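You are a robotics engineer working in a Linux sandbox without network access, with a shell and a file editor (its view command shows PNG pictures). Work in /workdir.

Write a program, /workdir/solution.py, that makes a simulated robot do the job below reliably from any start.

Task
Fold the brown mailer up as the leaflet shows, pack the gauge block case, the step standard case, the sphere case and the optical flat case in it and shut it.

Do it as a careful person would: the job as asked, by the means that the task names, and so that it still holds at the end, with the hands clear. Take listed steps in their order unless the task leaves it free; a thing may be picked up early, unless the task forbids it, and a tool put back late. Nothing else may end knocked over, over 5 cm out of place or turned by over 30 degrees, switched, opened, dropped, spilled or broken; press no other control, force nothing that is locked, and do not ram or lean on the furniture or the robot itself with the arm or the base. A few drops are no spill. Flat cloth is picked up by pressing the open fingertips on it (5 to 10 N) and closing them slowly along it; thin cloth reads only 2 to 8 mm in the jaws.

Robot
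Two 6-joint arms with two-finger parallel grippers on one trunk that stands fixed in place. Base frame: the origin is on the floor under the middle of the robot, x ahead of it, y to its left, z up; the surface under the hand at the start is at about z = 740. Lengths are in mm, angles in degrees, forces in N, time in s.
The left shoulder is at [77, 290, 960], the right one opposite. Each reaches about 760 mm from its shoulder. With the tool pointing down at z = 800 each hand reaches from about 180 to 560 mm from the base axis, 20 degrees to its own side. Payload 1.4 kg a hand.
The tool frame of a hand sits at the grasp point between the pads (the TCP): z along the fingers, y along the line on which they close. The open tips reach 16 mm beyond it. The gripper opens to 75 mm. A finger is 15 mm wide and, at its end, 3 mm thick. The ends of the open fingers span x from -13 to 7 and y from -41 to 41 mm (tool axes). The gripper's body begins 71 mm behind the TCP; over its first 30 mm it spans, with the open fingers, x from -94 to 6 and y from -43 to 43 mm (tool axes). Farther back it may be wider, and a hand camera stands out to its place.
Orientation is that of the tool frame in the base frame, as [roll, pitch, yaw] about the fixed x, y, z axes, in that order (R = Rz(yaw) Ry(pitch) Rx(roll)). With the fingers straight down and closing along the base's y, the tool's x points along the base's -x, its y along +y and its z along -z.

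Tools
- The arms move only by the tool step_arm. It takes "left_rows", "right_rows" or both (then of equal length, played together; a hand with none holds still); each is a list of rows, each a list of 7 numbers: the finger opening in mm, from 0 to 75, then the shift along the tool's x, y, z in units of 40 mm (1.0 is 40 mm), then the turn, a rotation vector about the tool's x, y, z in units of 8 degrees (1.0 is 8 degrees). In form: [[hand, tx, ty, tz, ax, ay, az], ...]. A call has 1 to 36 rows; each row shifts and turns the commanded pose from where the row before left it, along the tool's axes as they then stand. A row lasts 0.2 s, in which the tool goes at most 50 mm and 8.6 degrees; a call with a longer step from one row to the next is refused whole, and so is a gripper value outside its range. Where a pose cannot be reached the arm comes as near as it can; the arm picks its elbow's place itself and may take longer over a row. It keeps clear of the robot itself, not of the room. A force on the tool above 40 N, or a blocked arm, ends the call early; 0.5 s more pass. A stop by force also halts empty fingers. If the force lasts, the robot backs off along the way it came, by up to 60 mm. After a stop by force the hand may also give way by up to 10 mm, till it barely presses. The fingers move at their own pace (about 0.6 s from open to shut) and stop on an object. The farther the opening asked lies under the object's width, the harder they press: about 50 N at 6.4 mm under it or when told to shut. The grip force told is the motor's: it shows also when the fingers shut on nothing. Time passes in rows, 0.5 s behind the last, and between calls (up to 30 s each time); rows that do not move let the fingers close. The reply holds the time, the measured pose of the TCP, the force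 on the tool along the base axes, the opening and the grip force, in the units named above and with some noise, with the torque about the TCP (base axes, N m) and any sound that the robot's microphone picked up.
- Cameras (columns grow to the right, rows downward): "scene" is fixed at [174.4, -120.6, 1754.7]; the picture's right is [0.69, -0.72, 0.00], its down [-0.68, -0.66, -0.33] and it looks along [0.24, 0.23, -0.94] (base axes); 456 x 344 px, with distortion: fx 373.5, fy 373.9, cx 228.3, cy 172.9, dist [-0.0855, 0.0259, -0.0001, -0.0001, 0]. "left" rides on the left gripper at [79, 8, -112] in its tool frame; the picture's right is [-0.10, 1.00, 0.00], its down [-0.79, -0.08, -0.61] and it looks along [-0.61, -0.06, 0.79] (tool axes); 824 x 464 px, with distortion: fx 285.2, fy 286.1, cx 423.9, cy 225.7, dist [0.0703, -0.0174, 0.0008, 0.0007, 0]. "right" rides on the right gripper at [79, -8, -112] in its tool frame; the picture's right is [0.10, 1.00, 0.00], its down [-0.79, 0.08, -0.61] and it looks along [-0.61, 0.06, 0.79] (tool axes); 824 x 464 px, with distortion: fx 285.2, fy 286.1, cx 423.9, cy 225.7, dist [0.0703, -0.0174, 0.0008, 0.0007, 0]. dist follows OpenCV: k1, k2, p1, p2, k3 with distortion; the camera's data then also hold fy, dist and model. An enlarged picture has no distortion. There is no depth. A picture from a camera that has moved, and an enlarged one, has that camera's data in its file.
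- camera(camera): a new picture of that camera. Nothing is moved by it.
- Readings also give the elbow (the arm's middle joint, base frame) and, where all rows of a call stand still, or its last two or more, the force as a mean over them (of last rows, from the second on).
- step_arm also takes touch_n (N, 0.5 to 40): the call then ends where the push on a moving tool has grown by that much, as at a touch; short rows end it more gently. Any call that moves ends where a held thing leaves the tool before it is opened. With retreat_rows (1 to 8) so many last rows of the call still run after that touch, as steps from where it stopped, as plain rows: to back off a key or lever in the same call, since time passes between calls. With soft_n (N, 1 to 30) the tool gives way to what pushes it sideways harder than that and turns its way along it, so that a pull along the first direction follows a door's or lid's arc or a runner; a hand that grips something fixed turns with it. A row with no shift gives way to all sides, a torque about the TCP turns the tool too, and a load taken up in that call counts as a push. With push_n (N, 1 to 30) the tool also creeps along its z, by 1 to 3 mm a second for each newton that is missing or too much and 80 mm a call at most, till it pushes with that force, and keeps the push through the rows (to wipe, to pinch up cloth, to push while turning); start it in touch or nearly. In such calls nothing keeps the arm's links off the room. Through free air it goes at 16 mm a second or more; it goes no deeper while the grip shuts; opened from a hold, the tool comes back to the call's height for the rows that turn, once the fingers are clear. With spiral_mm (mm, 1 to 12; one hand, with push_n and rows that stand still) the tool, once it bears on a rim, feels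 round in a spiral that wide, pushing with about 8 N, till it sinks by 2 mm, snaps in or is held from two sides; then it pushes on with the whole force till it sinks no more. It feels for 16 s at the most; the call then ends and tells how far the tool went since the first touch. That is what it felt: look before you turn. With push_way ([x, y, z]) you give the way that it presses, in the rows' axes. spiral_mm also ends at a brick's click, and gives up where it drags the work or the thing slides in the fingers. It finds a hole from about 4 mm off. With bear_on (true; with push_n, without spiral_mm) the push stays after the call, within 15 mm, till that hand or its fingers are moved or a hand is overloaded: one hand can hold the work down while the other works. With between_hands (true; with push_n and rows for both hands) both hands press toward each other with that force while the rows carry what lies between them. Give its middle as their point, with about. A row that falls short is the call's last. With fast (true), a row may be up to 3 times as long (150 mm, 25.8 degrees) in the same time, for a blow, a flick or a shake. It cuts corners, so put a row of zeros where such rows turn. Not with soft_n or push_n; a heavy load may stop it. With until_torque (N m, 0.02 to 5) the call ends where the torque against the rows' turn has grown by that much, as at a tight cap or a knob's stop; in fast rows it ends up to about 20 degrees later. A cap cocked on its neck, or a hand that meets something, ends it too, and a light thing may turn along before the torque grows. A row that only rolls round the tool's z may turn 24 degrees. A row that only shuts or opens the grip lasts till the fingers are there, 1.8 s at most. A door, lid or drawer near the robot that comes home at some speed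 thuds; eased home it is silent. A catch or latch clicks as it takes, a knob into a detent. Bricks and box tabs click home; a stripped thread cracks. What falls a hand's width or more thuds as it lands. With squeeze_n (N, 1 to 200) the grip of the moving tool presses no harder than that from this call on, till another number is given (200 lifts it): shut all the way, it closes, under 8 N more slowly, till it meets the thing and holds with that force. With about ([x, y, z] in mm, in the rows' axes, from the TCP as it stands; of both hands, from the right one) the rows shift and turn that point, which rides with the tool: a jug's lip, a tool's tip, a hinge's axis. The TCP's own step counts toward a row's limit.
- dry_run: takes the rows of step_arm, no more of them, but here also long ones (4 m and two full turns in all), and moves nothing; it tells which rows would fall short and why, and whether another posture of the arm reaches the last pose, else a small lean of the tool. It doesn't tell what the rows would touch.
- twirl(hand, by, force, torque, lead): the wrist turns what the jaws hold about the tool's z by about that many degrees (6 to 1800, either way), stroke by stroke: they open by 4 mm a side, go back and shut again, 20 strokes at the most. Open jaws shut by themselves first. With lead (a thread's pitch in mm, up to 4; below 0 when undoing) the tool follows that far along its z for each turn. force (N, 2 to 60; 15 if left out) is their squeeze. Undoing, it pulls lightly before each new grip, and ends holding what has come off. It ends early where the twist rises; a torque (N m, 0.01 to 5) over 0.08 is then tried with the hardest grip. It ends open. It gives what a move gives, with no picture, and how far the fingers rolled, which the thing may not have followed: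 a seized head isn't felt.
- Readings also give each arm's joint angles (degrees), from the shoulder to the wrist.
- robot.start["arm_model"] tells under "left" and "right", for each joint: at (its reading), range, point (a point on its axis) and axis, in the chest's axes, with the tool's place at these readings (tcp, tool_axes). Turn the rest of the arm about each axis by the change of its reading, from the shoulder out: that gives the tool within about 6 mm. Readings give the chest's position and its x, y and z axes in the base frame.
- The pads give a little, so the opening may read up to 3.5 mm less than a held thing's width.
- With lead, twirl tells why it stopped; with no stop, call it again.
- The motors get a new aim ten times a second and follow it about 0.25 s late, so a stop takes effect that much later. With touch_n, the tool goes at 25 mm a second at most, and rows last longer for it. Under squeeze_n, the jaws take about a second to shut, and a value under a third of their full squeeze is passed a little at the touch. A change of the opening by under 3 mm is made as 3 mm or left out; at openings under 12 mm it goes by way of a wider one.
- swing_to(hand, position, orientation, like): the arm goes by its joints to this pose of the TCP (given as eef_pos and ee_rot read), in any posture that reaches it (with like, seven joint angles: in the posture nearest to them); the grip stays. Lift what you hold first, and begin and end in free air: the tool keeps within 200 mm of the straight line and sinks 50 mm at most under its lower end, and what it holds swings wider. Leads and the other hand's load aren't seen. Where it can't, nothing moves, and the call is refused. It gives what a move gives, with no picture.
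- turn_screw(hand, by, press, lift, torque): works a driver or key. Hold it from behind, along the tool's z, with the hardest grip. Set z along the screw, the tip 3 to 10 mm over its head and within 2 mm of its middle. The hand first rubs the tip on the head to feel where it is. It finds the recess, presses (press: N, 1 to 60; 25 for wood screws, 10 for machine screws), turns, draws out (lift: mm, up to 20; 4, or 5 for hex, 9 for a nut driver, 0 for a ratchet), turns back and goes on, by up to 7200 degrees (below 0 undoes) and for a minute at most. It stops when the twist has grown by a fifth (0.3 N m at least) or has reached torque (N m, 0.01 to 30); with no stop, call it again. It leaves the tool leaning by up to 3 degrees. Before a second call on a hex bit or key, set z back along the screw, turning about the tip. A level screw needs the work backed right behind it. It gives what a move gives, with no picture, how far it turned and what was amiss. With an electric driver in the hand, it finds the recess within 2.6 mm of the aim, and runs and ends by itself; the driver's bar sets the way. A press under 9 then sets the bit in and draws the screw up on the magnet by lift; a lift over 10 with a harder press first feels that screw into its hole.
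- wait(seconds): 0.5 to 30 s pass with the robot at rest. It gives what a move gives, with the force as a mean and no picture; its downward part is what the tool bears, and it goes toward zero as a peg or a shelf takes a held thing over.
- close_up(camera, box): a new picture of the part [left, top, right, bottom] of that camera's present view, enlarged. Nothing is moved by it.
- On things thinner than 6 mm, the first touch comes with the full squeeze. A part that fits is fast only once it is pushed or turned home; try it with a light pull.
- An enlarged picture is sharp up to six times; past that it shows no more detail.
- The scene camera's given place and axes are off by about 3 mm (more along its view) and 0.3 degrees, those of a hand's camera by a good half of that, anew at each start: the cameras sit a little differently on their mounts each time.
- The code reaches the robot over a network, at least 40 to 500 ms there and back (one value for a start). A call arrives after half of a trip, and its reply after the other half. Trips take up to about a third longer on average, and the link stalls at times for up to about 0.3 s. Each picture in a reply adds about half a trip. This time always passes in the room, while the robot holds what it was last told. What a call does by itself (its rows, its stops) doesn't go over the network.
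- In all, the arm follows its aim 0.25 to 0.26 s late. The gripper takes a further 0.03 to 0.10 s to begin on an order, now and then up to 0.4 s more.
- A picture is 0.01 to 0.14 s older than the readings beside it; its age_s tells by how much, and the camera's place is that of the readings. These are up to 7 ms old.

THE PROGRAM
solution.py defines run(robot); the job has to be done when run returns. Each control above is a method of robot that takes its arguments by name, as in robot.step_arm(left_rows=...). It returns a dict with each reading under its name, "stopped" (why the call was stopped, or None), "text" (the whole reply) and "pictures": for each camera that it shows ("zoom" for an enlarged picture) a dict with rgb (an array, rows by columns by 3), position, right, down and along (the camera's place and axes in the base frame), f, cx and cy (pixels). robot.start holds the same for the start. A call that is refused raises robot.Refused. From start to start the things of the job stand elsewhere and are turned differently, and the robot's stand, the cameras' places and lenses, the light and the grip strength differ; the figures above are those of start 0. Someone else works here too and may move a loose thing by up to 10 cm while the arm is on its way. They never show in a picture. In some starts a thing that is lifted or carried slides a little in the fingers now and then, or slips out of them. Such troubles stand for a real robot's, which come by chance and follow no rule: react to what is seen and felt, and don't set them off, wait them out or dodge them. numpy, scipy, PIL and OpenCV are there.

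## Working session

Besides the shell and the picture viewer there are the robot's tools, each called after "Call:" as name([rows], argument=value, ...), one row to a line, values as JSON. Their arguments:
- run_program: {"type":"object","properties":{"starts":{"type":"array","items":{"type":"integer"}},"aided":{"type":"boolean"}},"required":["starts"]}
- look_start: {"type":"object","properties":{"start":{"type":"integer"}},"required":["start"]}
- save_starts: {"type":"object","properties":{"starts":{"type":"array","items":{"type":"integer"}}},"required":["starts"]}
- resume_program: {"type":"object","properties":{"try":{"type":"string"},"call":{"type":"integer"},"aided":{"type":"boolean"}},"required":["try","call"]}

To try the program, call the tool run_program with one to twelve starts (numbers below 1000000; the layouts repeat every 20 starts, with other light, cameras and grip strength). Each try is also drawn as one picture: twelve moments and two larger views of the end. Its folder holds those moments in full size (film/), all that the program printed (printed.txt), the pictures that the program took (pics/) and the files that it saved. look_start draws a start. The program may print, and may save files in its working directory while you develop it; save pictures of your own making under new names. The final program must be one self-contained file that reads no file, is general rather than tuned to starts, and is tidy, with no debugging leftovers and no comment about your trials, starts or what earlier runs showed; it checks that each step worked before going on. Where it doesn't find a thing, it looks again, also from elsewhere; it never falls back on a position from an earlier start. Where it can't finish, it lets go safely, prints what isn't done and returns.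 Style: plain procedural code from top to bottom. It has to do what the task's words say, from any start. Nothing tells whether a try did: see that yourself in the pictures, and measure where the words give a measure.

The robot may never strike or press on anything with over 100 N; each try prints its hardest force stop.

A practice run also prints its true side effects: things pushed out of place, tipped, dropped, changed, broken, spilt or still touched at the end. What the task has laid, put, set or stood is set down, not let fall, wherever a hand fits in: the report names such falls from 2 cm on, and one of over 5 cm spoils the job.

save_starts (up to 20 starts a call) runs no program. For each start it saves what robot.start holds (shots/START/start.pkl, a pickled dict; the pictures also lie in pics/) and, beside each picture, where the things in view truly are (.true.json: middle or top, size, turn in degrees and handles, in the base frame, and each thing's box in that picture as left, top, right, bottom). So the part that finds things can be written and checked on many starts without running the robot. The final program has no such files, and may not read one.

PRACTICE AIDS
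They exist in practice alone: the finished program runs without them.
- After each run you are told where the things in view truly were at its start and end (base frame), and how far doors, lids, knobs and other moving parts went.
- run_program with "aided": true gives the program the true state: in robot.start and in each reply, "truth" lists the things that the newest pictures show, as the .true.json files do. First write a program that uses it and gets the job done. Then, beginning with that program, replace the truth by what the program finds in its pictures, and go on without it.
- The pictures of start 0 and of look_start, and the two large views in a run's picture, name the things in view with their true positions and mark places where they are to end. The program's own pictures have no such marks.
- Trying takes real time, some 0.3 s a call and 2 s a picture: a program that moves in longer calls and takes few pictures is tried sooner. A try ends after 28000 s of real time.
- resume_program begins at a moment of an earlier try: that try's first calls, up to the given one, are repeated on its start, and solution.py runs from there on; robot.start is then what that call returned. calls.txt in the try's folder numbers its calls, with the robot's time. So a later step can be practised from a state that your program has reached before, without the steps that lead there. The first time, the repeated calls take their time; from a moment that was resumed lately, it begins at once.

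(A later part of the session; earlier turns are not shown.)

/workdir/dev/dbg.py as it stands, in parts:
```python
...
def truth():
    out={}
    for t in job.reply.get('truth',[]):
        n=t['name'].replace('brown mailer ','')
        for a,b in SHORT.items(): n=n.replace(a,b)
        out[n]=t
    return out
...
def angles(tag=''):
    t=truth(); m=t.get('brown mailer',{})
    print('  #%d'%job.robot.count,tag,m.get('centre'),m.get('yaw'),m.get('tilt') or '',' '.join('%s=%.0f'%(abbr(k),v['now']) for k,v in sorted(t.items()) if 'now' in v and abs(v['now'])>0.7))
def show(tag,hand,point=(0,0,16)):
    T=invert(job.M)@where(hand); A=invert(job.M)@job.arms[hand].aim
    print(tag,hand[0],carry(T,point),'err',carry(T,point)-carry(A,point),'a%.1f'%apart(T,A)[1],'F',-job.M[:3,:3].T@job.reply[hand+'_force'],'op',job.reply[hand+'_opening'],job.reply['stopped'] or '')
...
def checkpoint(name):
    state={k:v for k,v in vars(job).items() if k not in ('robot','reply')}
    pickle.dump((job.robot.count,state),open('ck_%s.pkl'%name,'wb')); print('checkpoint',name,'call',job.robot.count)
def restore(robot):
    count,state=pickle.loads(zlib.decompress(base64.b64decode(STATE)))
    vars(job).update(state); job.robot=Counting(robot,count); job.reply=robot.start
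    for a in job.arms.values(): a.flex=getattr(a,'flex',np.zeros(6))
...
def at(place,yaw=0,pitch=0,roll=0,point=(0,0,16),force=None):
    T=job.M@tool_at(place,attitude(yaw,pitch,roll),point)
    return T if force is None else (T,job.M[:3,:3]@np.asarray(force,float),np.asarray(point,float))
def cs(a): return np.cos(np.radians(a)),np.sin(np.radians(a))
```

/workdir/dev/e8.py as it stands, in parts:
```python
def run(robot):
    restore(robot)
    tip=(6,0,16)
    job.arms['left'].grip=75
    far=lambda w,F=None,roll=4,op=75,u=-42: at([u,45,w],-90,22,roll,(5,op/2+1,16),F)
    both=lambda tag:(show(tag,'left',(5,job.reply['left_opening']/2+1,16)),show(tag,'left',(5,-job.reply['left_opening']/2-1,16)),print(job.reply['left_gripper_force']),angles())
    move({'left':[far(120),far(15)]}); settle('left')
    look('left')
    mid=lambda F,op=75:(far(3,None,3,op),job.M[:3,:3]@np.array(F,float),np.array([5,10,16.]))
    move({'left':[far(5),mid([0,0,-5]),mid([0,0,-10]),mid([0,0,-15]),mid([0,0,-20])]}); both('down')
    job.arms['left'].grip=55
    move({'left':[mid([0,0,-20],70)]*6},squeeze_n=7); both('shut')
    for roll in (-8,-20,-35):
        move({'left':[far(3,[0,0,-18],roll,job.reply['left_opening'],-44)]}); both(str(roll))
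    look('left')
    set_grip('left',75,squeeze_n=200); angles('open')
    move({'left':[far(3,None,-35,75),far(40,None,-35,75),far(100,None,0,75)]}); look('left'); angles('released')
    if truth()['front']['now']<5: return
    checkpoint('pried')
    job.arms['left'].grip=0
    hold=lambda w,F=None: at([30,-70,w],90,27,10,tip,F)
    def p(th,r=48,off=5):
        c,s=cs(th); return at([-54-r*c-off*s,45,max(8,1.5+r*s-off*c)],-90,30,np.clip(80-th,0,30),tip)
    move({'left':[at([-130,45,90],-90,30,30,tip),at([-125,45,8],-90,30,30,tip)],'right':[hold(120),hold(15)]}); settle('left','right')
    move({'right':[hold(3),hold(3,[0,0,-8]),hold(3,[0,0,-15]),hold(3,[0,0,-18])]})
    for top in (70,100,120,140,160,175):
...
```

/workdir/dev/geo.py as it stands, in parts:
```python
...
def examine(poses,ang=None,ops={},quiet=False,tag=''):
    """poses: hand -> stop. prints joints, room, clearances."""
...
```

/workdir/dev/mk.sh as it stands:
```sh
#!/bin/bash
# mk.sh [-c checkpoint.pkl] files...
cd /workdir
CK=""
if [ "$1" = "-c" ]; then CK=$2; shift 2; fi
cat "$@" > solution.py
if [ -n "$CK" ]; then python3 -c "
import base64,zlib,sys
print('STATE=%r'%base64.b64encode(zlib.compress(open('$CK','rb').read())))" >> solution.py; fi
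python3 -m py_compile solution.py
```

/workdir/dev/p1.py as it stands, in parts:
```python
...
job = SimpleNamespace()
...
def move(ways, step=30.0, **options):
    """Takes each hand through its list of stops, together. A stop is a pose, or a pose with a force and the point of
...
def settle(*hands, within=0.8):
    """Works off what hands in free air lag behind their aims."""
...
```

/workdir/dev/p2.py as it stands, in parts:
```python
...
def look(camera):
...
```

Call:
resume_program(try="011_start0", call=40, aided=true)

```text
start 0: the program ran to its end; ended at 99 s after 15 calls; force stops 0; side effects: none; picture: runs/021_start0/film.png
truly, at the start (base frame, mm): brown mailer middle [403.0, 18.0, 741.0], turned -92.0 degrees; gauge block case middle [297.0, 298.0, 750.0], turned -86.0 degrees; brown mailer inside top [407.0, 18.0, 743.0], turned -92.0 degrees; step standard case middle [411.0, 315.0, 749.0], turned 153.0 degrees; sphere case middle [566.0, -237.0, 752.0], turned 96.0 degrees; optical flat case middle [372.0, -298.0, 749.0], turned -82.0 degrees; brown mailer right front ear middle [317.0, -87.0, 741.0], turned to -0.0 degrees (shut 90.0, open 0.0); brown mailer right wall top middle [397.0, -132.0, 741.0], turned to 0.0 degrees (shut 90.0, open 0.0); brown mailer right inner wall middle [395.0, -163.0, 741.0], turned to 0.0 degrees (shut 90.0, open 0.0); brown mailer right outer wall middle [398.0, -99.0, 741.0], turned to -0.0 degrees (shut 90.0, open 0.0); brown mailer left front ear middle [326.0, 130.0, 741.0], turned to -0.0 degrees (shut 90.0, open 0.0); brown mailer front wall middle [321.0, 22.0, 741.0], turned to 0.0 degrees (shut 90.0, open 0.0); brown mailer left outer wall middle [408.0, 136.0, 741.0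], turned to -0.0 degrees (shut 90.0, open 0.0); brown mailer left wall top middle [410.0, 168.0, 741.0], turned to 0.0 degrees (shut 90.0, open 0.0); brown mailer left inner wall middle [411.0, 200.0, 741.0], turned to 0.0 degrees (shut 90.0, open 0.0); brown mailer right back ear middle [480.0, -94.0, 741.0], turned to 0.0 degrees (shut 90.0, open 0.0)
truly, at the end (base frame, mm): brown mailer middle [400.0, 18.0, 742.0], turned -92.0 degrees; brown mailer inside top [404.0, 18.0, 743.0], turned -92.0 degrees; step standard case middle [411.0, 315.0, 749.0], turned 153.0 degrees; sphere case middle [566.0, -237.0, 752.0], turned 96.0 degrees; optical flat case middle [372.0, -298.0, 749.0], turned -82.0 degrees; brown mailer front wall middle [318.0, 22.0, 742.0], turned to 0.2 degrees (shut 90.0, open 0.0); brown mailer left front ear middle [323.0, 130.0, 742.0], turned to 0.1 degrees (shut 90.0, open 0.0); brown mailer left outer wall middle [405.0, 136.0, 742.0], turned to 0.2 degrees (shut 90.0, open 0.0); brown mailer left wall top middle [406.0, 168.0, 742.0], turned to -0.0 degrees (shut 90.0, open 0.0); brown mailer left inner wall middle [408.0, 200.0, 742.0], turned to -0.0 degrees (shut 90.0, open 0.0); brown mailer right front ear middle [315.0, -87.0, 742.0], turned to 0.0 degrees (shut 90.0, open 0.0); brown mailer back wall middle [484.0, 15.0, 742.0], turned to -0.0 degrees (shut 90.0, open 0.0); brown mailer left back ear middle [486.0, 124.0, 742.0], turned to 0.0 degrees (shut 90.0, open 0.0); brown mailer right outer wall middle [396.0, -99.0, 742.0], turned to 0.1 degrees (shut 90.0, open 0.0); brown mailer right wall top middle [394.0, -131.0, 742.0], turned to -0.0 degrees (shut 90.0, open 0.0); brown mailer right back ear middle [478.0,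 -93.0, 742.0], turned to 0.0 degrees (shut 90.0, open 0.0)
truly, parts that move: brown mailer right front ear turns from 90 (shut) to 0 (open) degrees: -0 at the start, -0 to -0 on the way, 0 at the end; brown mailer right wall top turns from 90 (shut) to 0 (open) degrees: 0 at the start, 0 to 0 on the way, -0 at the end; brown mailer right inner wall turns from 90 (shut) to 0 (open) degrees: 0 at the start, 0 to 0 on the way, 0 at the end; brown mailer right outer wall turns from 90 (shut) to 0 (open) degrees: -0 at the start, -0 to 0.1 on the way, 0.1 at the end; brown mailer left front ear turns from 90 (shut) to 0 (open) degrees: -0 at the start, -0 to 0.1 on the way, 0.1 at the end; brown mailer front wall turns from 90 (shut) to 0 (open) degrees: 0 at the start, 0 to 0.2 on the way, 0.2 at the end; brown mailer left outer wall turns from 90 (shut) to 0 (open) degrees: -0 at the start, -0 to 0.2 on the way, 0.2 at the end; brown mailer left wall top turns from 90 (shut) to 0 (open) degrees: 0 at the start, 0 to 0 on the way, -0 at the end
down l [-43.   47.6   5.2] err [-0.7  2.6  2.2] a0.9 F [ -1.   -1.3 -20.7] op 74.4 
down l [-119.3   47.     2. ] err [-0.8  2.   3. ] a0.9 F [ -1.   -1.3 -20.7] op 74.4 
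0.0
  #47  [403.0, 18.0, 741.0] -92.0  
NOTE 48 left_mean force : [-1.67, 0.63, 21.04]
NOTE 48 right_mean force : [-0.23, -0.02, -0.24]
shut l [-45.7  48.1   4.9] err [-2.2  3.1  2. ] a1.3 F [  1.5  -0.5 -21.1] op 66.9 
shut l [-114.6   47.5    2.2] err [-2.2  2.5  2.9] a1.3 F [  1.5  -0.5 -21.1] op 66.9 
5.4
  #48  [401.0, 18.0, 741.0] -92.0  
-8 l [-47.7  48.2   5.1] err [1.9 3.2 1.3] a1.4 F [  0.5  -0.4 -17.5] op 55.7 
-8 l [-104.9   47.6   12.5] err [1.8 2.6 0.7] a1.4 F [  0.5  -0.4 -17.5] op 55.7 
0.1
  #49  [400.0, 18.0, 741.0] -92.0  
-20 l [-46.4  48.6   5.5] err [-2.2  3.6  2.4] a1.6 F [  1.9  -0.8 -17.9] op 55.2 
-20 l [-100.1   47.9   25.1] err [-2.2  2.9  2.4] a1.6 F [  1.9  -0.8 -17.9] op 55.2 
0.0
  #50  [400.0, 18.0, 741.0] -92.0  
-35 l [-46.7  48.4   6.8] err [-2.5  3.4  3.7] a1.0 F [  3.3  -0.1 -17.3] op 54.8 
-35 l [-93.2  47.8  39.3] err [-2.5  2.8  3.6] a1.0 F [  3.3  -0.1 -17.3] op 54.8 
0.2
  #51  [400.0, 18.0, 741.0] -92.0  
NOTE 53 left_mean force : [-2.54, -0.01, 19.98]
NOTE 53 right_mean force : [-0.2, -0.13, -0.02]
  #53 open [400.0, 18.0, 741.0] -92.0  
  #55 released [400.0, 18.0, 742.0] -92.0
```

```bash
cd /workdir; cat > dev/e9.py <<'EOF'
def run(robot):
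    restore(robot)
    tip=(5,0,16); pad=(0,37.5,16)
    hold=lambda w,F=None,v=-70: at([-77,v,w],80,25,0,tip,F)
    job.arms['left'].grip=75
    pry=lambda v,w,F=None,roll=-10: at([-77,v,w],0,0,roll,pad,F)
    move({'right':[hold(120),hold(15)],'left':[pry(145,120),pry(138,15)]}); settle('left','right')
    look('left')
    move({'right':[hold(3),hold(3,[0,0,-6]),hold(3,[0,0,-12]),hold(3,[0,0,-16]),hold(3,[0,0,-20])],'left':[pry(138,5),pry(138,0,[0,0,-4])]}); show('down','left',pad); show('hold','right',tip)
    move({'left':[pry(134,0,[0,-4,-4]),pry(134,0,[0,-6,-4]),pry(134,0,[0,-8,-4])]}); show('push','left',pad); show('hold','right',tip); angles()
    for ths in ((5,10),(15,22,30),(40,50)):
        way=[]
        for th in ths:
            c,s=cs(th); way.append(pry(85+49*c,49*s,[0,-5*c-1*s,-5*s+1*c]))
        move({'left':way}); show(str(th),'left',pad); angles()
    move({'left':[pry(140,60)]}); angles('released')
    move({'left':[pry(150,100)]}); look('left'); angles()
    if truth()['left front ear']['now']<5: return
    checkpoint('pried')
    job.arms['left'].grip=0
    def p(th,r=42,off=5):
        c,s=cs(th); return at([-77,85+r*c+off*s,max(6,1.5+r*s-off*c)],0,0,-np.clip(90-th,10,35),(0,0,16))
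    move({'left':[at([-77,150,90],0,0,-35),at([-77,145,6],0,0,-35)]})
    for top in (70,100,120,140,160,175):
        move({'left':[p(th) for th in range(10,top,10)]+[p(top)]*2}); show(str(top),'left'); angles()
        move({'left':[p(th) for th in range(top,0,-10)]+[at([-77,145,6],0,0,-35)]}); angles('released')
    robot.wait(seconds=20); look('left'); angles('later')
EOF
dev/mk.sh -c runs/011_start0/ck_cal.pkl dev/p1.py dev/p2.py dev/dbg.py dev/e9.py
```

```text
(no output)
```

Call:
resume_program(try="011_start0", call=40, aided=true)

```text
start 0: the program ran to its end; ended at 168 s after 29 calls; force stops 0; side effects: cal box front is still touched; picture: runs/022_start0/film.png
truly, at the start (base frame, mm): brown mailer middle [403.0, 18.0, 741.0], turned -92.0 degrees; gauge block case middle [297.0, 298.0, 750.0], turned -86.0 degrees; brown mailer inside top [407.0, 18.0, 743.0], turned -92.0 degrees; step standard case middle [411.0, 315.0, 749.0], turned 153.0 degrees; sphere case middle [566.0, -237.0, 752.0], turned 96.0 degrees; optical flat case middle [372.0, -298.0, 749.0], turned -82.0 degrees; brown mailer right front ear middle [317.0, -87.0, 741.0], turned to -0.0 degrees (shut 90.0, open 0.0); brown mailer right wall top middle [397.0, -132.0, 741.0], turned to 0.0 degrees (shut 90.0, open 0.0); brown mailer right inner wall middle [395.0, -163.0, 741.0], turned to 0.0 degrees (shut 90.0, open 0.0); brown mailer right outer wall middle [398.0, -99.0, 741.0], turned to -0.0 degrees (shut 90.0, open 0.0); brown mailer left front ear middle [326.0, 130.0, 741.0], turned to -0.0 degrees (shut 90.0, open 0.0); brown mailer front wall middle [321.0, 22.0, 741.0], turned to 0.0 degrees (shut 90.0, open 0.0); brown mailer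 left outer wall middle [408.0, 136.0, 741.0], turned to -0.0 degrees (shut 90.0, open 0.0); brown mailer left wall top middle [410.0, 168.0, 741.0], turned to 0.0 degrees (shut 90.0, open 0.0); brown mailer left inner wall middle [411.0, 200.0, 741.0], turned to 0.0 degrees (shut 90.0, open 0.0); brown mailer right back ear middle [480.0, -94.0, 741.0], turned to 0.0 degrees (shut 90.0, open 0.0)
truly, at the end (base frame, mm): brown mailer middle [403.0, 18.0, 742.0], turned -93.0 degrees; gauge block case middle [297.0, 298.0, 750.0], turned -86.0 degrees; brown mailer inside top [407.0, 18.0, 743.0], turned -93.0 degrees; step standard case middle [411.0, 315.0, 749.0], turned 153.0 degrees; sphere case middle [566.0, -237.0, 752.0], turned 96.0 degrees; optical flat case middle [372.0, -298.0, 749.0], turned -82.0 degrees; brown mailer right front ear middle [317.0, -87.0, 742.0], turned to 0.1 degrees (shut 90.0, open 0.0); brown mailer left front ear middle [326.0, 107.0, 765.0], turned to 87.4 degrees (shut 90.0, open 0.0); brown mailer front wall middle [321.0, 22.0, 741.0], turned to 0.0 degrees (shut 90.0, open 0.0); brown mailer left wall top middle [410.0, 168.0, 742.0], turned to -0.0 degrees (shut 90.0, open 0.0); brown mailer left inner wall middle [411.0, 199.0, 742.0], turned to -0.0 degrees (shut 90.0, open 0.0); brown mailer left outer wall middle [409.0, 135.0, 742.0], turned to -0.0 degrees (shut 90.0, open 0.0); brown mailer right outer wall middle [398.0, -99.0, 742.0], turned to 0.0 degrees (shut 90.0, open 0.0); brown mailer right wall top middle [397.0, -132.0, 742.0], turned to -0.0 degrees (shut 90.0, open 0.0); brown mailer right inner wall middle [395.0, -164.0, 742.0], turned to -0.0 degrees (shut 90.0, open 0.0); brown mailer right back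 ear middle [480.0, -94.0, 742.0], turned to 0.0 degrees (shut 90.0, open 0.0)
truly, parts that move: brown mailer right front ear turns from 90 (shut) to 0 (open) degrees: -0 at the start, -0 to 0.1 on the way, 0.1 at the end; brown mailer right wall top turns from 90 (shut) to 0 (open) degrees: 0 at the start, 0 to 0 on the way, -0 at the end; brown mailer right inner wall turns from 90 (shut) to 0 (open) degrees: 0 at the start, 0 to 0 on the way, -0 at the end; brown mailer right outer wall turns from 90 (shut) to 0 (open) degrees: -0 at the start, -0 to -0 on the way, 0 at the end; brown mailer left front ear turns from 90 (shut) to 0 (open) degrees: -0 at the start, -0 to 161.4 on the way, 87.4 at the end; brown mailer front wall turns from 90 (shut) to 0 (open) degrees: 0 at the start, 0 to 0 on the way, 0 at the end; brown mailer left outer wall turns from 90 (shut) to 0 (open) degrees: -0 at the start, -0 to -0 on the way, -0 at the end; brown mailer left wall top turns from 90 (shut) to 0 (open) degrees: 0 at the start, 0 to 0 on the way, -0 at the end
down l [-75.  138.4   1.8] err [2.  0.4 1.8] a0.5 F [-0.1  0.6 -2.3] op 74.6 
hold r [-78.7 -75.    1.7] err [-1.7 -5.  -1.3] a1.3 F [ -0.5  -1.3 -18.1] op 0.0 
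push l [-76.1 134.1   1.8] err [0.9 0.1 1.8] a0.5 F [ 0.2 -9.4 -3.5] op 75.0 
hold r [-78.9 -75.3   1.6] err [-1.9 -5.3 -1.4] a1.4 F [ -0.4   0.5 -17.9] op 0.0 
  #48  [403.0, 18.0, 742.0] -93.0  
10 l [-75.5 133.1  12.9] err [ 1.5 -0.2  4.4] a0.4 F [ 0.4 -5.2  0.4] op 75.0 
  #49  [403.0, 18.0, 742.0] -93.0  Lfrear=13
30 l [-75.4 126.3  29.8] err [ 1.6 -1.1  5.3] a0.4 F [-0.5 -4.3 -0.7] op 75.0 
  #50  [403.0, 18.0, 742.0] -93.0  Lfrear=34
50 l [-76.2 114.9  42.2] err [ 0.8 -1.6  4.7] a0.5 F [ 1.3 -3.7 -2.6] op 74.8 
  #51  [403.0, 18.0, 742.0] -93.0  Lfrear=53
  #52 released [403.0, 18.0, 742.0] -93.0  Lfrear=23
  #54  [403.0, 18.0, 742.0] -93.0  Lfrear=23
checkpoint pried call 54
70 l [-73.9 108.1  42.8] err [3.1 4.  3.6] a1.1 F [ 0.1 -0.8  0.3] op 0.0 
  #56  [403.0, 18.0, 742.0] -93.0  Lfrear=64
  #57 released [403.0, 18.0, 742.0] -93.0  Lfrear=31
100 l [-74.5  86.6  49.3] err [2.5 4.  5.6] a1.3 F [ 0.6 -1.6 -0.6] op 0.0 
  #58  [403.0, 18.0, 742.0] -93.0  Lfrear=91
  #59 released [403.0, 18.0, 742.0] -93.0  Lfrear=46
120 l [-74.6  71.2  44.9] err [2.4 2.9 4.5] a0.8 F [ 0.9 -1.4  0.7] op 0.0 
  #60  [403.0, 18.0, 742.0] -93.0  Lfrear=111
  #61 released [403.0, 18.0, 742.0] -93.0  Lfrear=57
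140 l [-74.2  57.2  38.5] err [2.8 1.2 6.2] a0.9 F [ 0.2 -0.7 -1. ] op 0.0 
  #62  [403.0, 18.0, 742.0] -93.0  Lfrear=130
  #63 released [403.0, 18.0, 742.0] -93.0  Lfrear=68
160 l [-74.7  49.   29.1] err [2.3 1.8 8.5] a0.9 F [ 0.7 -0.3  0.5] op 0.0 
  #64  [403.0, 18.0, 742.0] -93.0  Lfrear=146
  #65 released [403.0, 18.0, 742.0] -93.0  Lfrear=77
175 l [-73.9  44.2  18. ] err [3.1 0.6 7.8] a0.8 F [ 1.   0.1 -0.9] op 0.0 
  #66  [403.0, 18.0, 742.0] -93.0  Lfrear=161
  #67 released [403.0, 18.0, 742.0] -93.0  Lfrear=87
  #68 later [403.0, 18.0, 742.0] -93.0  Lfrear=87
```

```bash
cd /workdir
python3 - <<'EOF'
s=open('dev/e8.py').read()
s=s.replace("job.arms['left'].grip=55","job.arms['left'].grip=50").replace("squeeze_n=7","squeeze_n=12")
s=s.replace("""    for roll in (-8,-20,-35):
        move({'left':[far(3,[0,0,-18],roll,job.reply['left_opening'],-44)]}); both(str(roll))""",
"""    for rolls in ((3,2,1,0),(-2,-4,-6,-9),(-15,-20,),(-30,)):
        move({'left':[far(3,[0,0,-20],roll,job.reply['left_opening'],-44) for roll in rolls]}); both(str(rolls))""")
s=s.replace("-90,22,roll","-90,15,roll").replace("-35,75","-30,75")
s=s[:s.index("    if truth()['front']")]
open('dev/e8.py','w').write(s)
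EOF
dev/mk.sh -c runs/011_start0/ck_cal.pkl dev/p1.py dev/p2.py dev/dbg.py dev/e8.py
```

```text
(no output)
```

Call:
resume_program(try="011_start0", call=40, aided=true)

```text
start 0: the program ran to its end; ended at 100 s after 15 calls; force stops 0; side effects: none; picture: runs/023_start0/film.png
truly, at the start (base frame, mm): brown mailer middle [403.0, 18.0, 741.0], turned -92.0 degrees; gauge block case middle [297.0, 298.0, 750.0], turned -86.0 degrees; brown mailer inside top [407.0, 18.0, 743.0], turned -92.0 degrees; step standard case middle [411.0, 315.0, 749.0], turned 153.0 degrees; sphere case middle [566.0, -237.0, 752.0], turned 96.0 degrees; optical flat case middle [372.0, -298.0, 749.0], turned -82.0 degrees; brown mailer right front ear middle [317.0, -87.0, 741.0], turned to -0.0 degrees (shut 90.0, open 0.0); brown mailer right wall top middle [397.0, -132.0, 741.0], turned to 0.0 degrees (shut 90.0, open 0.0); brown mailer right inner wall middle [395.0, -163.0, 741.0], turned to 0.0 degrees (shut 90.0, open 0.0); brown mailer right outer wall middle [398.0, -99.0, 741.0], turned to -0.0 degrees (shut 90.0, open 0.0); brown mailer left front ear middle [326.0, 130.0, 741.0], turned to -0.0 degrees (shut 90.0, open 0.0); brown mailer front wall middle [321.0, 22.0, 741.0], turned to 0.0 degrees (shut 90.0, open 0.0); brown mailer left outer wall middle [408.0, 136.0, 741.0], turned to -0.0 degrees (shut 90.0, open 0.0); brown mailer left wall top middle [410.0, 168.0, 741.0], turned to 0.0 degrees (shut 90.0, open 0.0); brown mailer left inner wall middle [411.0, 200.0, 741.0], turned to 0.0 degrees (shut 90.0, open 0.0); brown mailer right back ear middle [480.0, -94.0, 741.0], turned to 0.0 degrees (shut 90.0, open 0.0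)
truly, at the end (base frame, mm): brown mailer middle [402.0, 18.0, 742.0], turned -92.0 degrees; brown mailer inside top [406.0, 18.0, 743.0], turned -92.0 degrees; step standard case middle [411.0, 315.0, 749.0], turned 153.0 degrees; sphere case middle [566.0, -237.0, 752.0], turned 96.0 degrees; optical flat case middle [372.0, -298.0, 749.0], turned -82.0 degrees; brown mailer front wall middle [320.0, 22.0, 747.0], turned to 10.3 degrees (shut 90.0, open 0.0); brown mailer left front ear middle [325.0, 130.0, 746.0], turned to 0.0 degrees (shut 90.0, open 0.0); brown mailer left outer wall middle [406.0, 136.0, 742.0], turned to 0.4 degrees (shut 90.0, open 0.0); brown mailer left wall top middle [408.0, 168.0, 742.0], turned to -0.0 degrees (shut 90.0, open 0.0); brown mailer right front ear middle [316.0, -87.0, 746.0], turned to 0.0 degrees (shut 90.0, open 0.0); brown mailer left inner wall middle [409.0, 200.0, 742.0], turned to -0.0 degrees (shut 90.0, open 0.0); brown mailer back wall middle [485.0, 15.0, 742.0], turned to -0.1 degrees (shut 90.0, open 0.0); brown mailer left back ear middle [488.0, 124.0, 742.0], turned to 0.0 degrees (shut 90.0, open 0.0); brown mailer right outer wall middle [397.0, -99.0, 742.0], turned to 0.1 degrees (shut 90.0, open 0.0); brown mailer right wall top middle [396.0, -131.0, 742.0], turned to -0.0 degrees (shut 90.0, open 0.0); brown mailer right back ear middle [479.0, -93.0, 742.0], turned to 0.1 degrees (shut 90.0, open 0.0)
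truly, parts that move: brown mailer right front ear turns from 90 (shut) to 0 (open) degrees: -0 at the start, -0 to -0 on the way, 0 at the end; brown mailer right wall top turns from 90 (shut) to 0 (open) degrees: 0 at the start, 0 to 0 on the way, -0 at the end; brown mailer right inner wall turns from 90 (shut) to 0 (open) degrees: 0 at the start, 0 to 0 on the way, 0 at the end; brown mailer right outer wall turns from 90 (shut) to 0 (open) degrees: -0 at the start, -0 to 0.1 on the way, 0.1 at the end; brown mailer left front ear turns from 90 (shut) to 0 (open) degrees: -0 at the start, -0 to -0 on the way, 0 at the end; brown mailer front wall turns from 90 (shut) to 0 (open) degrees: 0 at the start, 0 to 33.2 on the way, 10.3 at the end; brown mailer left outer wall turns from 90 (shut) to 0 (open) degrees: -0 at the start, -0 to 0.4 on the way, 0.4 at the end; brown mailer left wall top turns from 90 (shut) to 0 (open) degrees: 0 at the start, 0 to 0 on the way, -0 at the end
down l [-43.5  45.6   5.7] err [-1.2  0.6  2.8] a0.7 F [ -0.3  -0.4 -21.4] op 74.4 
down l [-119.8   45.4    2.3] err [-1.2  0.4  3.3] a0.7 F [ -0.3  -0.4 -21.4] op 74.4 
0.1
  #46  [403.0, 18.0, 741.0] -92.0  
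NOTE 47 left_mean force : [-1.26, 0.55, 20.9]
NOTE 47 right_mean force : [-0.37, -0.01, -0.2]
shut l [-48.3  45.7   5.1] err [-2.7  0.7  2.3] a0.6 F [  0.7  -0.4 -19.3] op 62.9 
shut l [-113.1   45.6    2.4] err [-2.8  0.6  3. ] a0.6 F [  0.7  -0.4 -19.3] op 62.9 
9.7
  #47  [400.0, 19.0, 741.0] -92.0  
(3, 2, 1, 0) l [-47.8  47.4   5. ] err [-3.7  2.4  2. ] a0.7 F [  1.9   0.4 -20.9] op 62.7 
(3, 2, 1, 0) l [-112.5   47.1    5.4] err [-3.7  2.1  2.4] a0.7 F [  1.9   0.4 -20.9] op 62.7 
8.9
  #48  [400.0, 19.0, 741.0] -92.0  front=3
(-2, -4, -6, -9) l [-47.8  46.8   5.3] err [-3.7  1.8  2.3] a0.7 F [  2.5  -1.5 -20.7] op 62.5 
(-2, -4, -6, -9) l [-111.5   46.5   15.6] err [-3.7  1.5  2.5] a0.7 F [  2.5  -1.5 -20.7] op 62.5 
7.2
  #49  [400.0, 19.0, 741.0] -92.0  front=13
(-15, -20) l [-48.5  47.    6. ] err [-4.   2.   2.9] a0.8 F [  2.1   1.1 -17.9] op 61.4 
(-15, -20) l [-108.1   46.6   27.8] err [-4.   1.6  3. ] a0.8 F [  2.1   1.1 -17.9] op 61.4 
9.3
  #50  [400.0, 19.0, 741.0] -92.0  front=25
(-30,) l [-54.7  46.7   7.2] err [-7.5  1.7  2.3] a1.3 F [  3.6  -0.2 -19.7] op 53.9 
(-30,) l [-102.5   46.4   36.1] err [-6.9  1.4  3.3] a1.3 F [  3.6  -0.2 -19.7] op 53.9 
6.8
  #51  [401.0, 19.0, 741.0] -92.0  front=33
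NOTE 53 left_mean force : [-3.08, -0.15, 19.83]
NOTE 53 right_mean force : [-0.13, 0.01, -0.12]
  #53 open [401.0, 18.0, 742.0] -92.0  front=10
  #55 released [402.0, 18.0, 742.0] -92.0  front=10
```

```bash
cd /workdir; ls dev; wc -l dev/*.py
```

```text
calib1.py
calib2.py
calib3.py
calib_fit.pkl
card.py
colors.py
dbg.py
e1.py
e10.py
e2.py
e3.py
e4.py
e5.py
e6.py
e7.py
e7b.py
e8.py
e9.py
geo.py
gripview.py
kin.py
lib0.py
mk.sh
mosaic.py
off.py
p1.py
p2.py
tile.py
   19 dev/calib1.py
   25 dev/calib2.py
   29 dev/calib3.py
  124 dev/card.py
   14 dev/colors.py
   49 dev/dbg.py
   21 dev/e1.py
   21 dev/e10.py
   20 dev/e2.py
   26 dev/e3.py
   27 dev/e4.py
   18 dev/e5.py
   15 dev/e6.py
   30 dev/e7.py
   11 dev/e7b.py
   17 dev/e8.py
   27 dev/e9.py
   67 dev/geo.py
   28 dev/gripview.py
   29 dev/kin.py
   84 dev/lib0.py
   22 dev/mosaic.py
    5 dev/off.py
  272 dev/p1.py
  282 dev/p2.py
   13 dev/tile.py
 1295 total
```

```bash
cd /workdir; cat dev/p1.py
```

```text
"""Folds the brown mailer, packs the four cases in it and shuts it.

Frames: the world is the base frame with the table top at z = TABLE. The mailer's frame lies on the table under the
middle of its floor: u runs toward the lid, v to the left and w up. Lengths are in mm and angles in degrees.
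"""
from types import SimpleNamespace

import cv2
import numpy as np
from scipy.optimize import least_squares
from scipy.spatial.transform import Rotation

TABLE = 740.0
HANDS = ('left', 'right')
SIGN = {'left': 1, 'right': -1}
OTHER = {'left': 'right', 'right': 'left'}
UP = np.array([0.0, 0.0, 1.0])

job = SimpleNamespace()


class Unfinished(Exception):
    """A step did not work, and the job cannot go on."""


# ---------------------------------------------------------------- poses

def unit(v):
    v = np.asarray(v, float)
    return v / np.linalg.norm(v)


def pose(p, R=np.eye(3)):
    T = np.eye(4)
    T[:3, :3], T[:3, 3] = R, p
    return T


def invert(T):
    return pose(-T[:3, :3].T @ T[:3, 3], T[:3, :3].T)


def turn(axis, degrees):
    x, y, z = axis
    c, s = np.cos(np.radians(degrees)), np.sin(np.radians(degrees))
    k = 1 - c
    return np.array([[c + x * x * k, x * y * k - z * s, x * z * k + y * s],
                     [y * x * k + z * s, c + y * y * k, y * z * k - x * s],
                     [z * x * k - y * s, z * y * k + x * s, c + z * z * k]])


def turn_of(vector):
    """The rotation of a rotation vector in degrees."""
    return cv2.Rodrigues(np.radians(np.asarray(vector, float)))[0]


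def vector_of(R):
    return np.degrees(Rotation.from_matrix(R).as_rotvec())


def carry(T, X):
    return np.asarray(X, float) @ T[:3, :3].T + T[:3, 3]


def nudge(T, d):
    """T shifted and turned a little along its own axes."""
    return T @ pose(d[:3], turn_of(d[3:]))


def blend(A, B, s):
    return pose(A[:3, 3] * (1 - s) + B[:3, 3] * s, A[:3, :3] @ turn_of(vector_of(A[:3, :3].T @ B[:3, :3]) * s))


def apart(A, B):
    return np.linalg.norm(A[:3, 3] - B[:3, 3]), np.linalg.norm(vector_of(A[:3, :3].T @ B[:3, :3]))


def on_table(x, y, yaw):
    return pose([x, y, TABLE], turn(UP, yaw))


def attitude(yaw=0.0, pitch=0.0, roll=0.0):
    """Fingers down; pitch points them away from the camera's side, roll toward the tool's +y."""
    return turn(UP, yaw) @ turn((1, 0, 0), roll) @ turn((0, 1, 0), -pitch) @ np.diag([-1.0, 1.0, -1.0])


def tool_at(place, R, point=(0, 0, 16)):
    """The tool pose that puts a point of the tool at a place."""
    return pose(np.asarray(place, float) - R @ np.asarray(point, float), R)


# ---------------------------------------------------------------- arms

JOINTS = [0, 1, 3, 4, 5, 6]
STIFFNESS = np.radians([80.0, 80.0, 80.0, 10.0, 10.0, 10.0])     # N m a degree
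FRICTION_LAG = np.array([0.1, 0.32, 0.19, 0.15, 0.25, 0.2])      # degrees
# The ways in which an arm differs from its readings: joint zeros, tool mount, base mount and sag under its weight.
USUAL_ERRORS = np.r_[np.zeros(16), 1.3, 0.0, 0.067, 0.0, 0.5, 0.72]
ERROR_SPREAD = np.r_[1, 1, 1, 2, 2, 2, 2, 2, 2, 0.4, 0.4, 1, 5, 5, 3, 0.5, 0.7, 1.2, 0.015, 0.02, 0.12, 0.15]


def make_arm(start, hand):
    model, chest = start['arm_model'][hand], np.array(start['chest position'])
    U, _, V = np.linalg.svd(np.array(model['tool_axes']).T)
    arm = SimpleNamespace(
        at=np.array(model['at'])[JOINTS], limits=np.array(model['range'])[JOINTS],
        points=np.array(model['point'])[JOINTS] + chest, axes=np.array([unit(model['axis'][j]) for j in JOINTS]),
        tool=pose(np.array(model['tcp']) + chest, U @ V), errors=USUAL_ERRORS.copy(), bias=np.zeros(6),
        lag=np.zeros(6), fix=np.eye(4), grip=start[hand + '_opening'], command=read_pose(start, hand),
        load=np.zeros(6), flex=np.zeros(6), views=[])
    arm.q = solve(arm, arm.command, arm.at)[0]
    arm.aim = true_pose(arm, arm.q)
    return arm


def read_pose(reply, hand):
    return pose(reply[hand + '_eef_pos'], Rotation.from_euler('xyz', reply[hand + '_ee_rot'], degrees=True).as_matrix())


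def chain(arm, q):
    """The tool's pose as the motors tell it, with every joint's axis and a point on it."""
    R, p, axes, points = np.eye(3), np.zeros(3), [], []
    for axis, point, angle in zip(arm.axes, arm.points, q - arm.at):
        axes.append(R @ axis)
        points.append(R @ point + p)
        Q = turn(axis, angle)
        R, p = R @ Q, p + R @ (point - Q @ point)
    return pose(p, R) @ arm.tool, np.array(axes), np.array(points)


def jacobian(axes, points, place):
    return np.vstack([np.cross(axes, place - points).T, axes.T])


def weight_torques(arm, q):
    T, axes, points = chain(arm, q)
    centres = np.array([points[0], points[1:3].mean(0), points[2:4].mean(0), points[4], points[5],
                        carry(T, [-44, 0, -85])])
    masses = np.array([0, 1.2, 1.0, 0.45, 0.35, 0.7])
    beyond = np.cumsum(masses[::-1])[::-1, None]
    levers = np.cumsum((centres * masses[:, None])[::-1], 0)[::-1] - points * beyond
    return (levers[:, 0] * axes[:, 1] - levers[:, 1] * axes[:, 0]) * 0.00981


def true_pose(arm, q, errors=None, torques=None):
    """Where the tool truly is at these joint readings."""
    e = arm.errors if errors is None else errors
    torques = weight_torques(arm, q) if torques is None else torques
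    T = nudge(chain(arm, q + e[:6] + np.r_[0, e[18:22], 0] * torques)[0], e[6:12])
    middle = pose([400, 0, TABLE])
    return invert(nudge(middle, e[12:18]) @ invert(middle)) @ T


def solve(arm, T, q):
    """Joint readings for a pose as the motors tell it, and how far they fall short."""
    scale = np.array([1, 1, 1, 150, 150, 150.0])
    for _ in range(40):
        F, axes, points = chain(arm, q)
        miss = np.r_[T[:3, 3] - F[:3, 3], np.radians(vector_of(T[:3, :3] @ F[:3, :3].T))] * scale
        if np.abs(miss).max() < 0.03:
            break
        J = jacobian(axes, points, F[:3, 3]) * scale[:, None]
        step = np.degrees(np.linalg.solve(J.T @ J + 25 * np.eye(6), J.T @ miss))
        q = np.clip(q + step * min(1, 25 / np.abs(step).max()), *arm.limits.T)
    return q, np.linalg.norm(miss)


def solve_true(arm, T, q):
    """Joint readings at which the tool truly lies at T, and how far they fall short."""
    goal = invert(arm.fix) @ T
    for _ in range(3):
        before = q
        q, short = solve(arm, goal @ invert(true_pose(arm, q)) @ chain(arm, q)[0], q)
        if np.abs(q - before).max() < 3:
            break
    return q, short


def room_in_joints(hand, T):
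    """How many degrees the joints have left at a pose; below zero where it is out of reach."""
    arm = job.arms[hand]
    q, short = solve_true(arm, T, np.array([25.0, 45, 80, 45, 90, 0]))
    return -short if short > 0.5 else min((q - arm.limits[:, 0]).min(), (arm.limits[:, 1] - q).min(), q[2] - 12)


def joints_now(hand):
    return solve(job.arms[hand], read_pose(job.reply, hand), np.array(job.reply[hand + '_joint angles'])[JOINTS])[0]


def where(hand):
    arm = job.arms[hand]
    return arm.fix @ true_pose(arm, joints_now(hand) - arm.flex)


def command_for(arm, T, load):
    """Moves the arm's plan on to T. Gives the pose to command so that it gets there, pressing with the load."""
    q = solve_true(arm, T, arm.q)[0]
    arm.lag = np.clip(arm.lag + (q - arm.q) / 0.5, -1, 1)
    arm.q, arm.aim = q, T
    _, axes, points = chain(arm, q)
    push = jacobian(axes, points, carry(T, load[3:]))[:3].T @ load[:3] / 1000
    arm.flex = push * np.r_[0, arm.errors[18:22], 0]
    return chain(arm, np.clip(q + arm.bias + arm.lag * FRICTION_LAG + push / STIFFNESS + arm.flex, *arm.limits.T))[0]


def row_between(A, B, grip):
    D = invert(A) @ B
    return [float(x) for x in np.r_[grip, D[:3, 3] / 40, vector_of(D[:3, :3]) / 8]]


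def move(ways, step=30.0, **options):
    """Takes each hand through its list of stops, together. A stop is a pose, or a pose with a force and the point of
    the tool that is to exert it. Tells whether the hands got through without being stopped."""
    ways = {hand: way if isinstance(way, list) else [way] for hand, way in ways.items()}
    commands = {hand: [job.arms[hand].command] for hand in ways}
    for i in range(max(map(len, ways.values()))):
        legs = {}
        for hand, way in ways.items():
            arm, stop = job.arms[hand], way[min(i, len(way) - 1)]
            T, load = (stop[0], np.r_[stop[1], stop[2]]) if isinstance(stop, tuple) else (stop, np.r_[0, 0, 0, arm.load[3:]])
            legs[hand] = arm.aim, T, np.r_[arm.load[:3], arm.load[3:] if arm.load[:3].any() else load[3:]], load
            arm.load = load
        count = 1
        for A, B, before, after in legs.values():
            far, turned = apart(A, B)
            count = max(count, int(np.ceil(max(far / step, turned / min(6.5, step / 2), np.linalg.norm(after[:3] - before[:3]) / 5))))
        for hand, (A, B, before, after) in legs.items():
            for s in np.arange(1, count + 1) / count:
                commands[hand].append(command_for(job.arms[hand], blend(A, B, s), before + (after - before) * s))
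    return play(commands, **options)


def play(commands, **options):
    """Sends the commanded poses as rows, cut to the length that a row may have."""
    hands = list(commands)
    poses = [[commands[hand][0] for hand in hands]]
    for i in range(1, len(commands[hands[0]])):
        pairs = [commands[hand][i - 1:i + 1] for hand in hands]
        count = int(max(max(apart(A, B)[0] / 48, apart(A, B)[1] / 8.3) for A, B in pairs)) + 1
        poses += [[blend(A, B, s) for A, B in pairs] for s in np.arange(1, count + 1) / count]
    for first in range(0, len(poses) - 1, 36):
        part = poses[first:first + 37]
        rows = {hand + '_rows': [row_between(a[k], b[k], job.arms[hand].grip) for a, b in zip(part, part[1:])]
                for k, hand in enumerate(hands)}
        job.reply = job.robot.step_arm(**rows, **options)
        for k, hand in enumerate(hands):
            job.arms[hand].command = part[-1][k]
        if job.reply['stopped'] or any('out of reach' in key for key in job.reply):
            for hand in hands:
                arm = job.arms[hand]
                arm.load, arm.flex = np.zeros(6), np.zeros(6)
                arm.command, arm.q, arm.aim = read_pose(job.reply, hand), joints_now(hand), where(hand)
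            return False
    return True


def settle(*hands, within=0.8):
    """Works off what hands in free air lag behind their aims."""
    for _ in range(4):
        off = [hand for hand in hands if apart(where(hand), job.arms[hand].aim)[0] > within]
        if not off:
            break
        for hand in off:
            arm = job.arms[hand]
            arm.bias = np.clip(arm.bias + arm.q + arm.flex - joints_now(hand), -3, 3)
        move({hand: job.arms[hand].aim for hand in off})


def set_grip(hand, opening, **options):
    arm = job.arms[hand]
    arm.grip = opening
    return play({hand: [arm.command, arm.command]}, **options)
```

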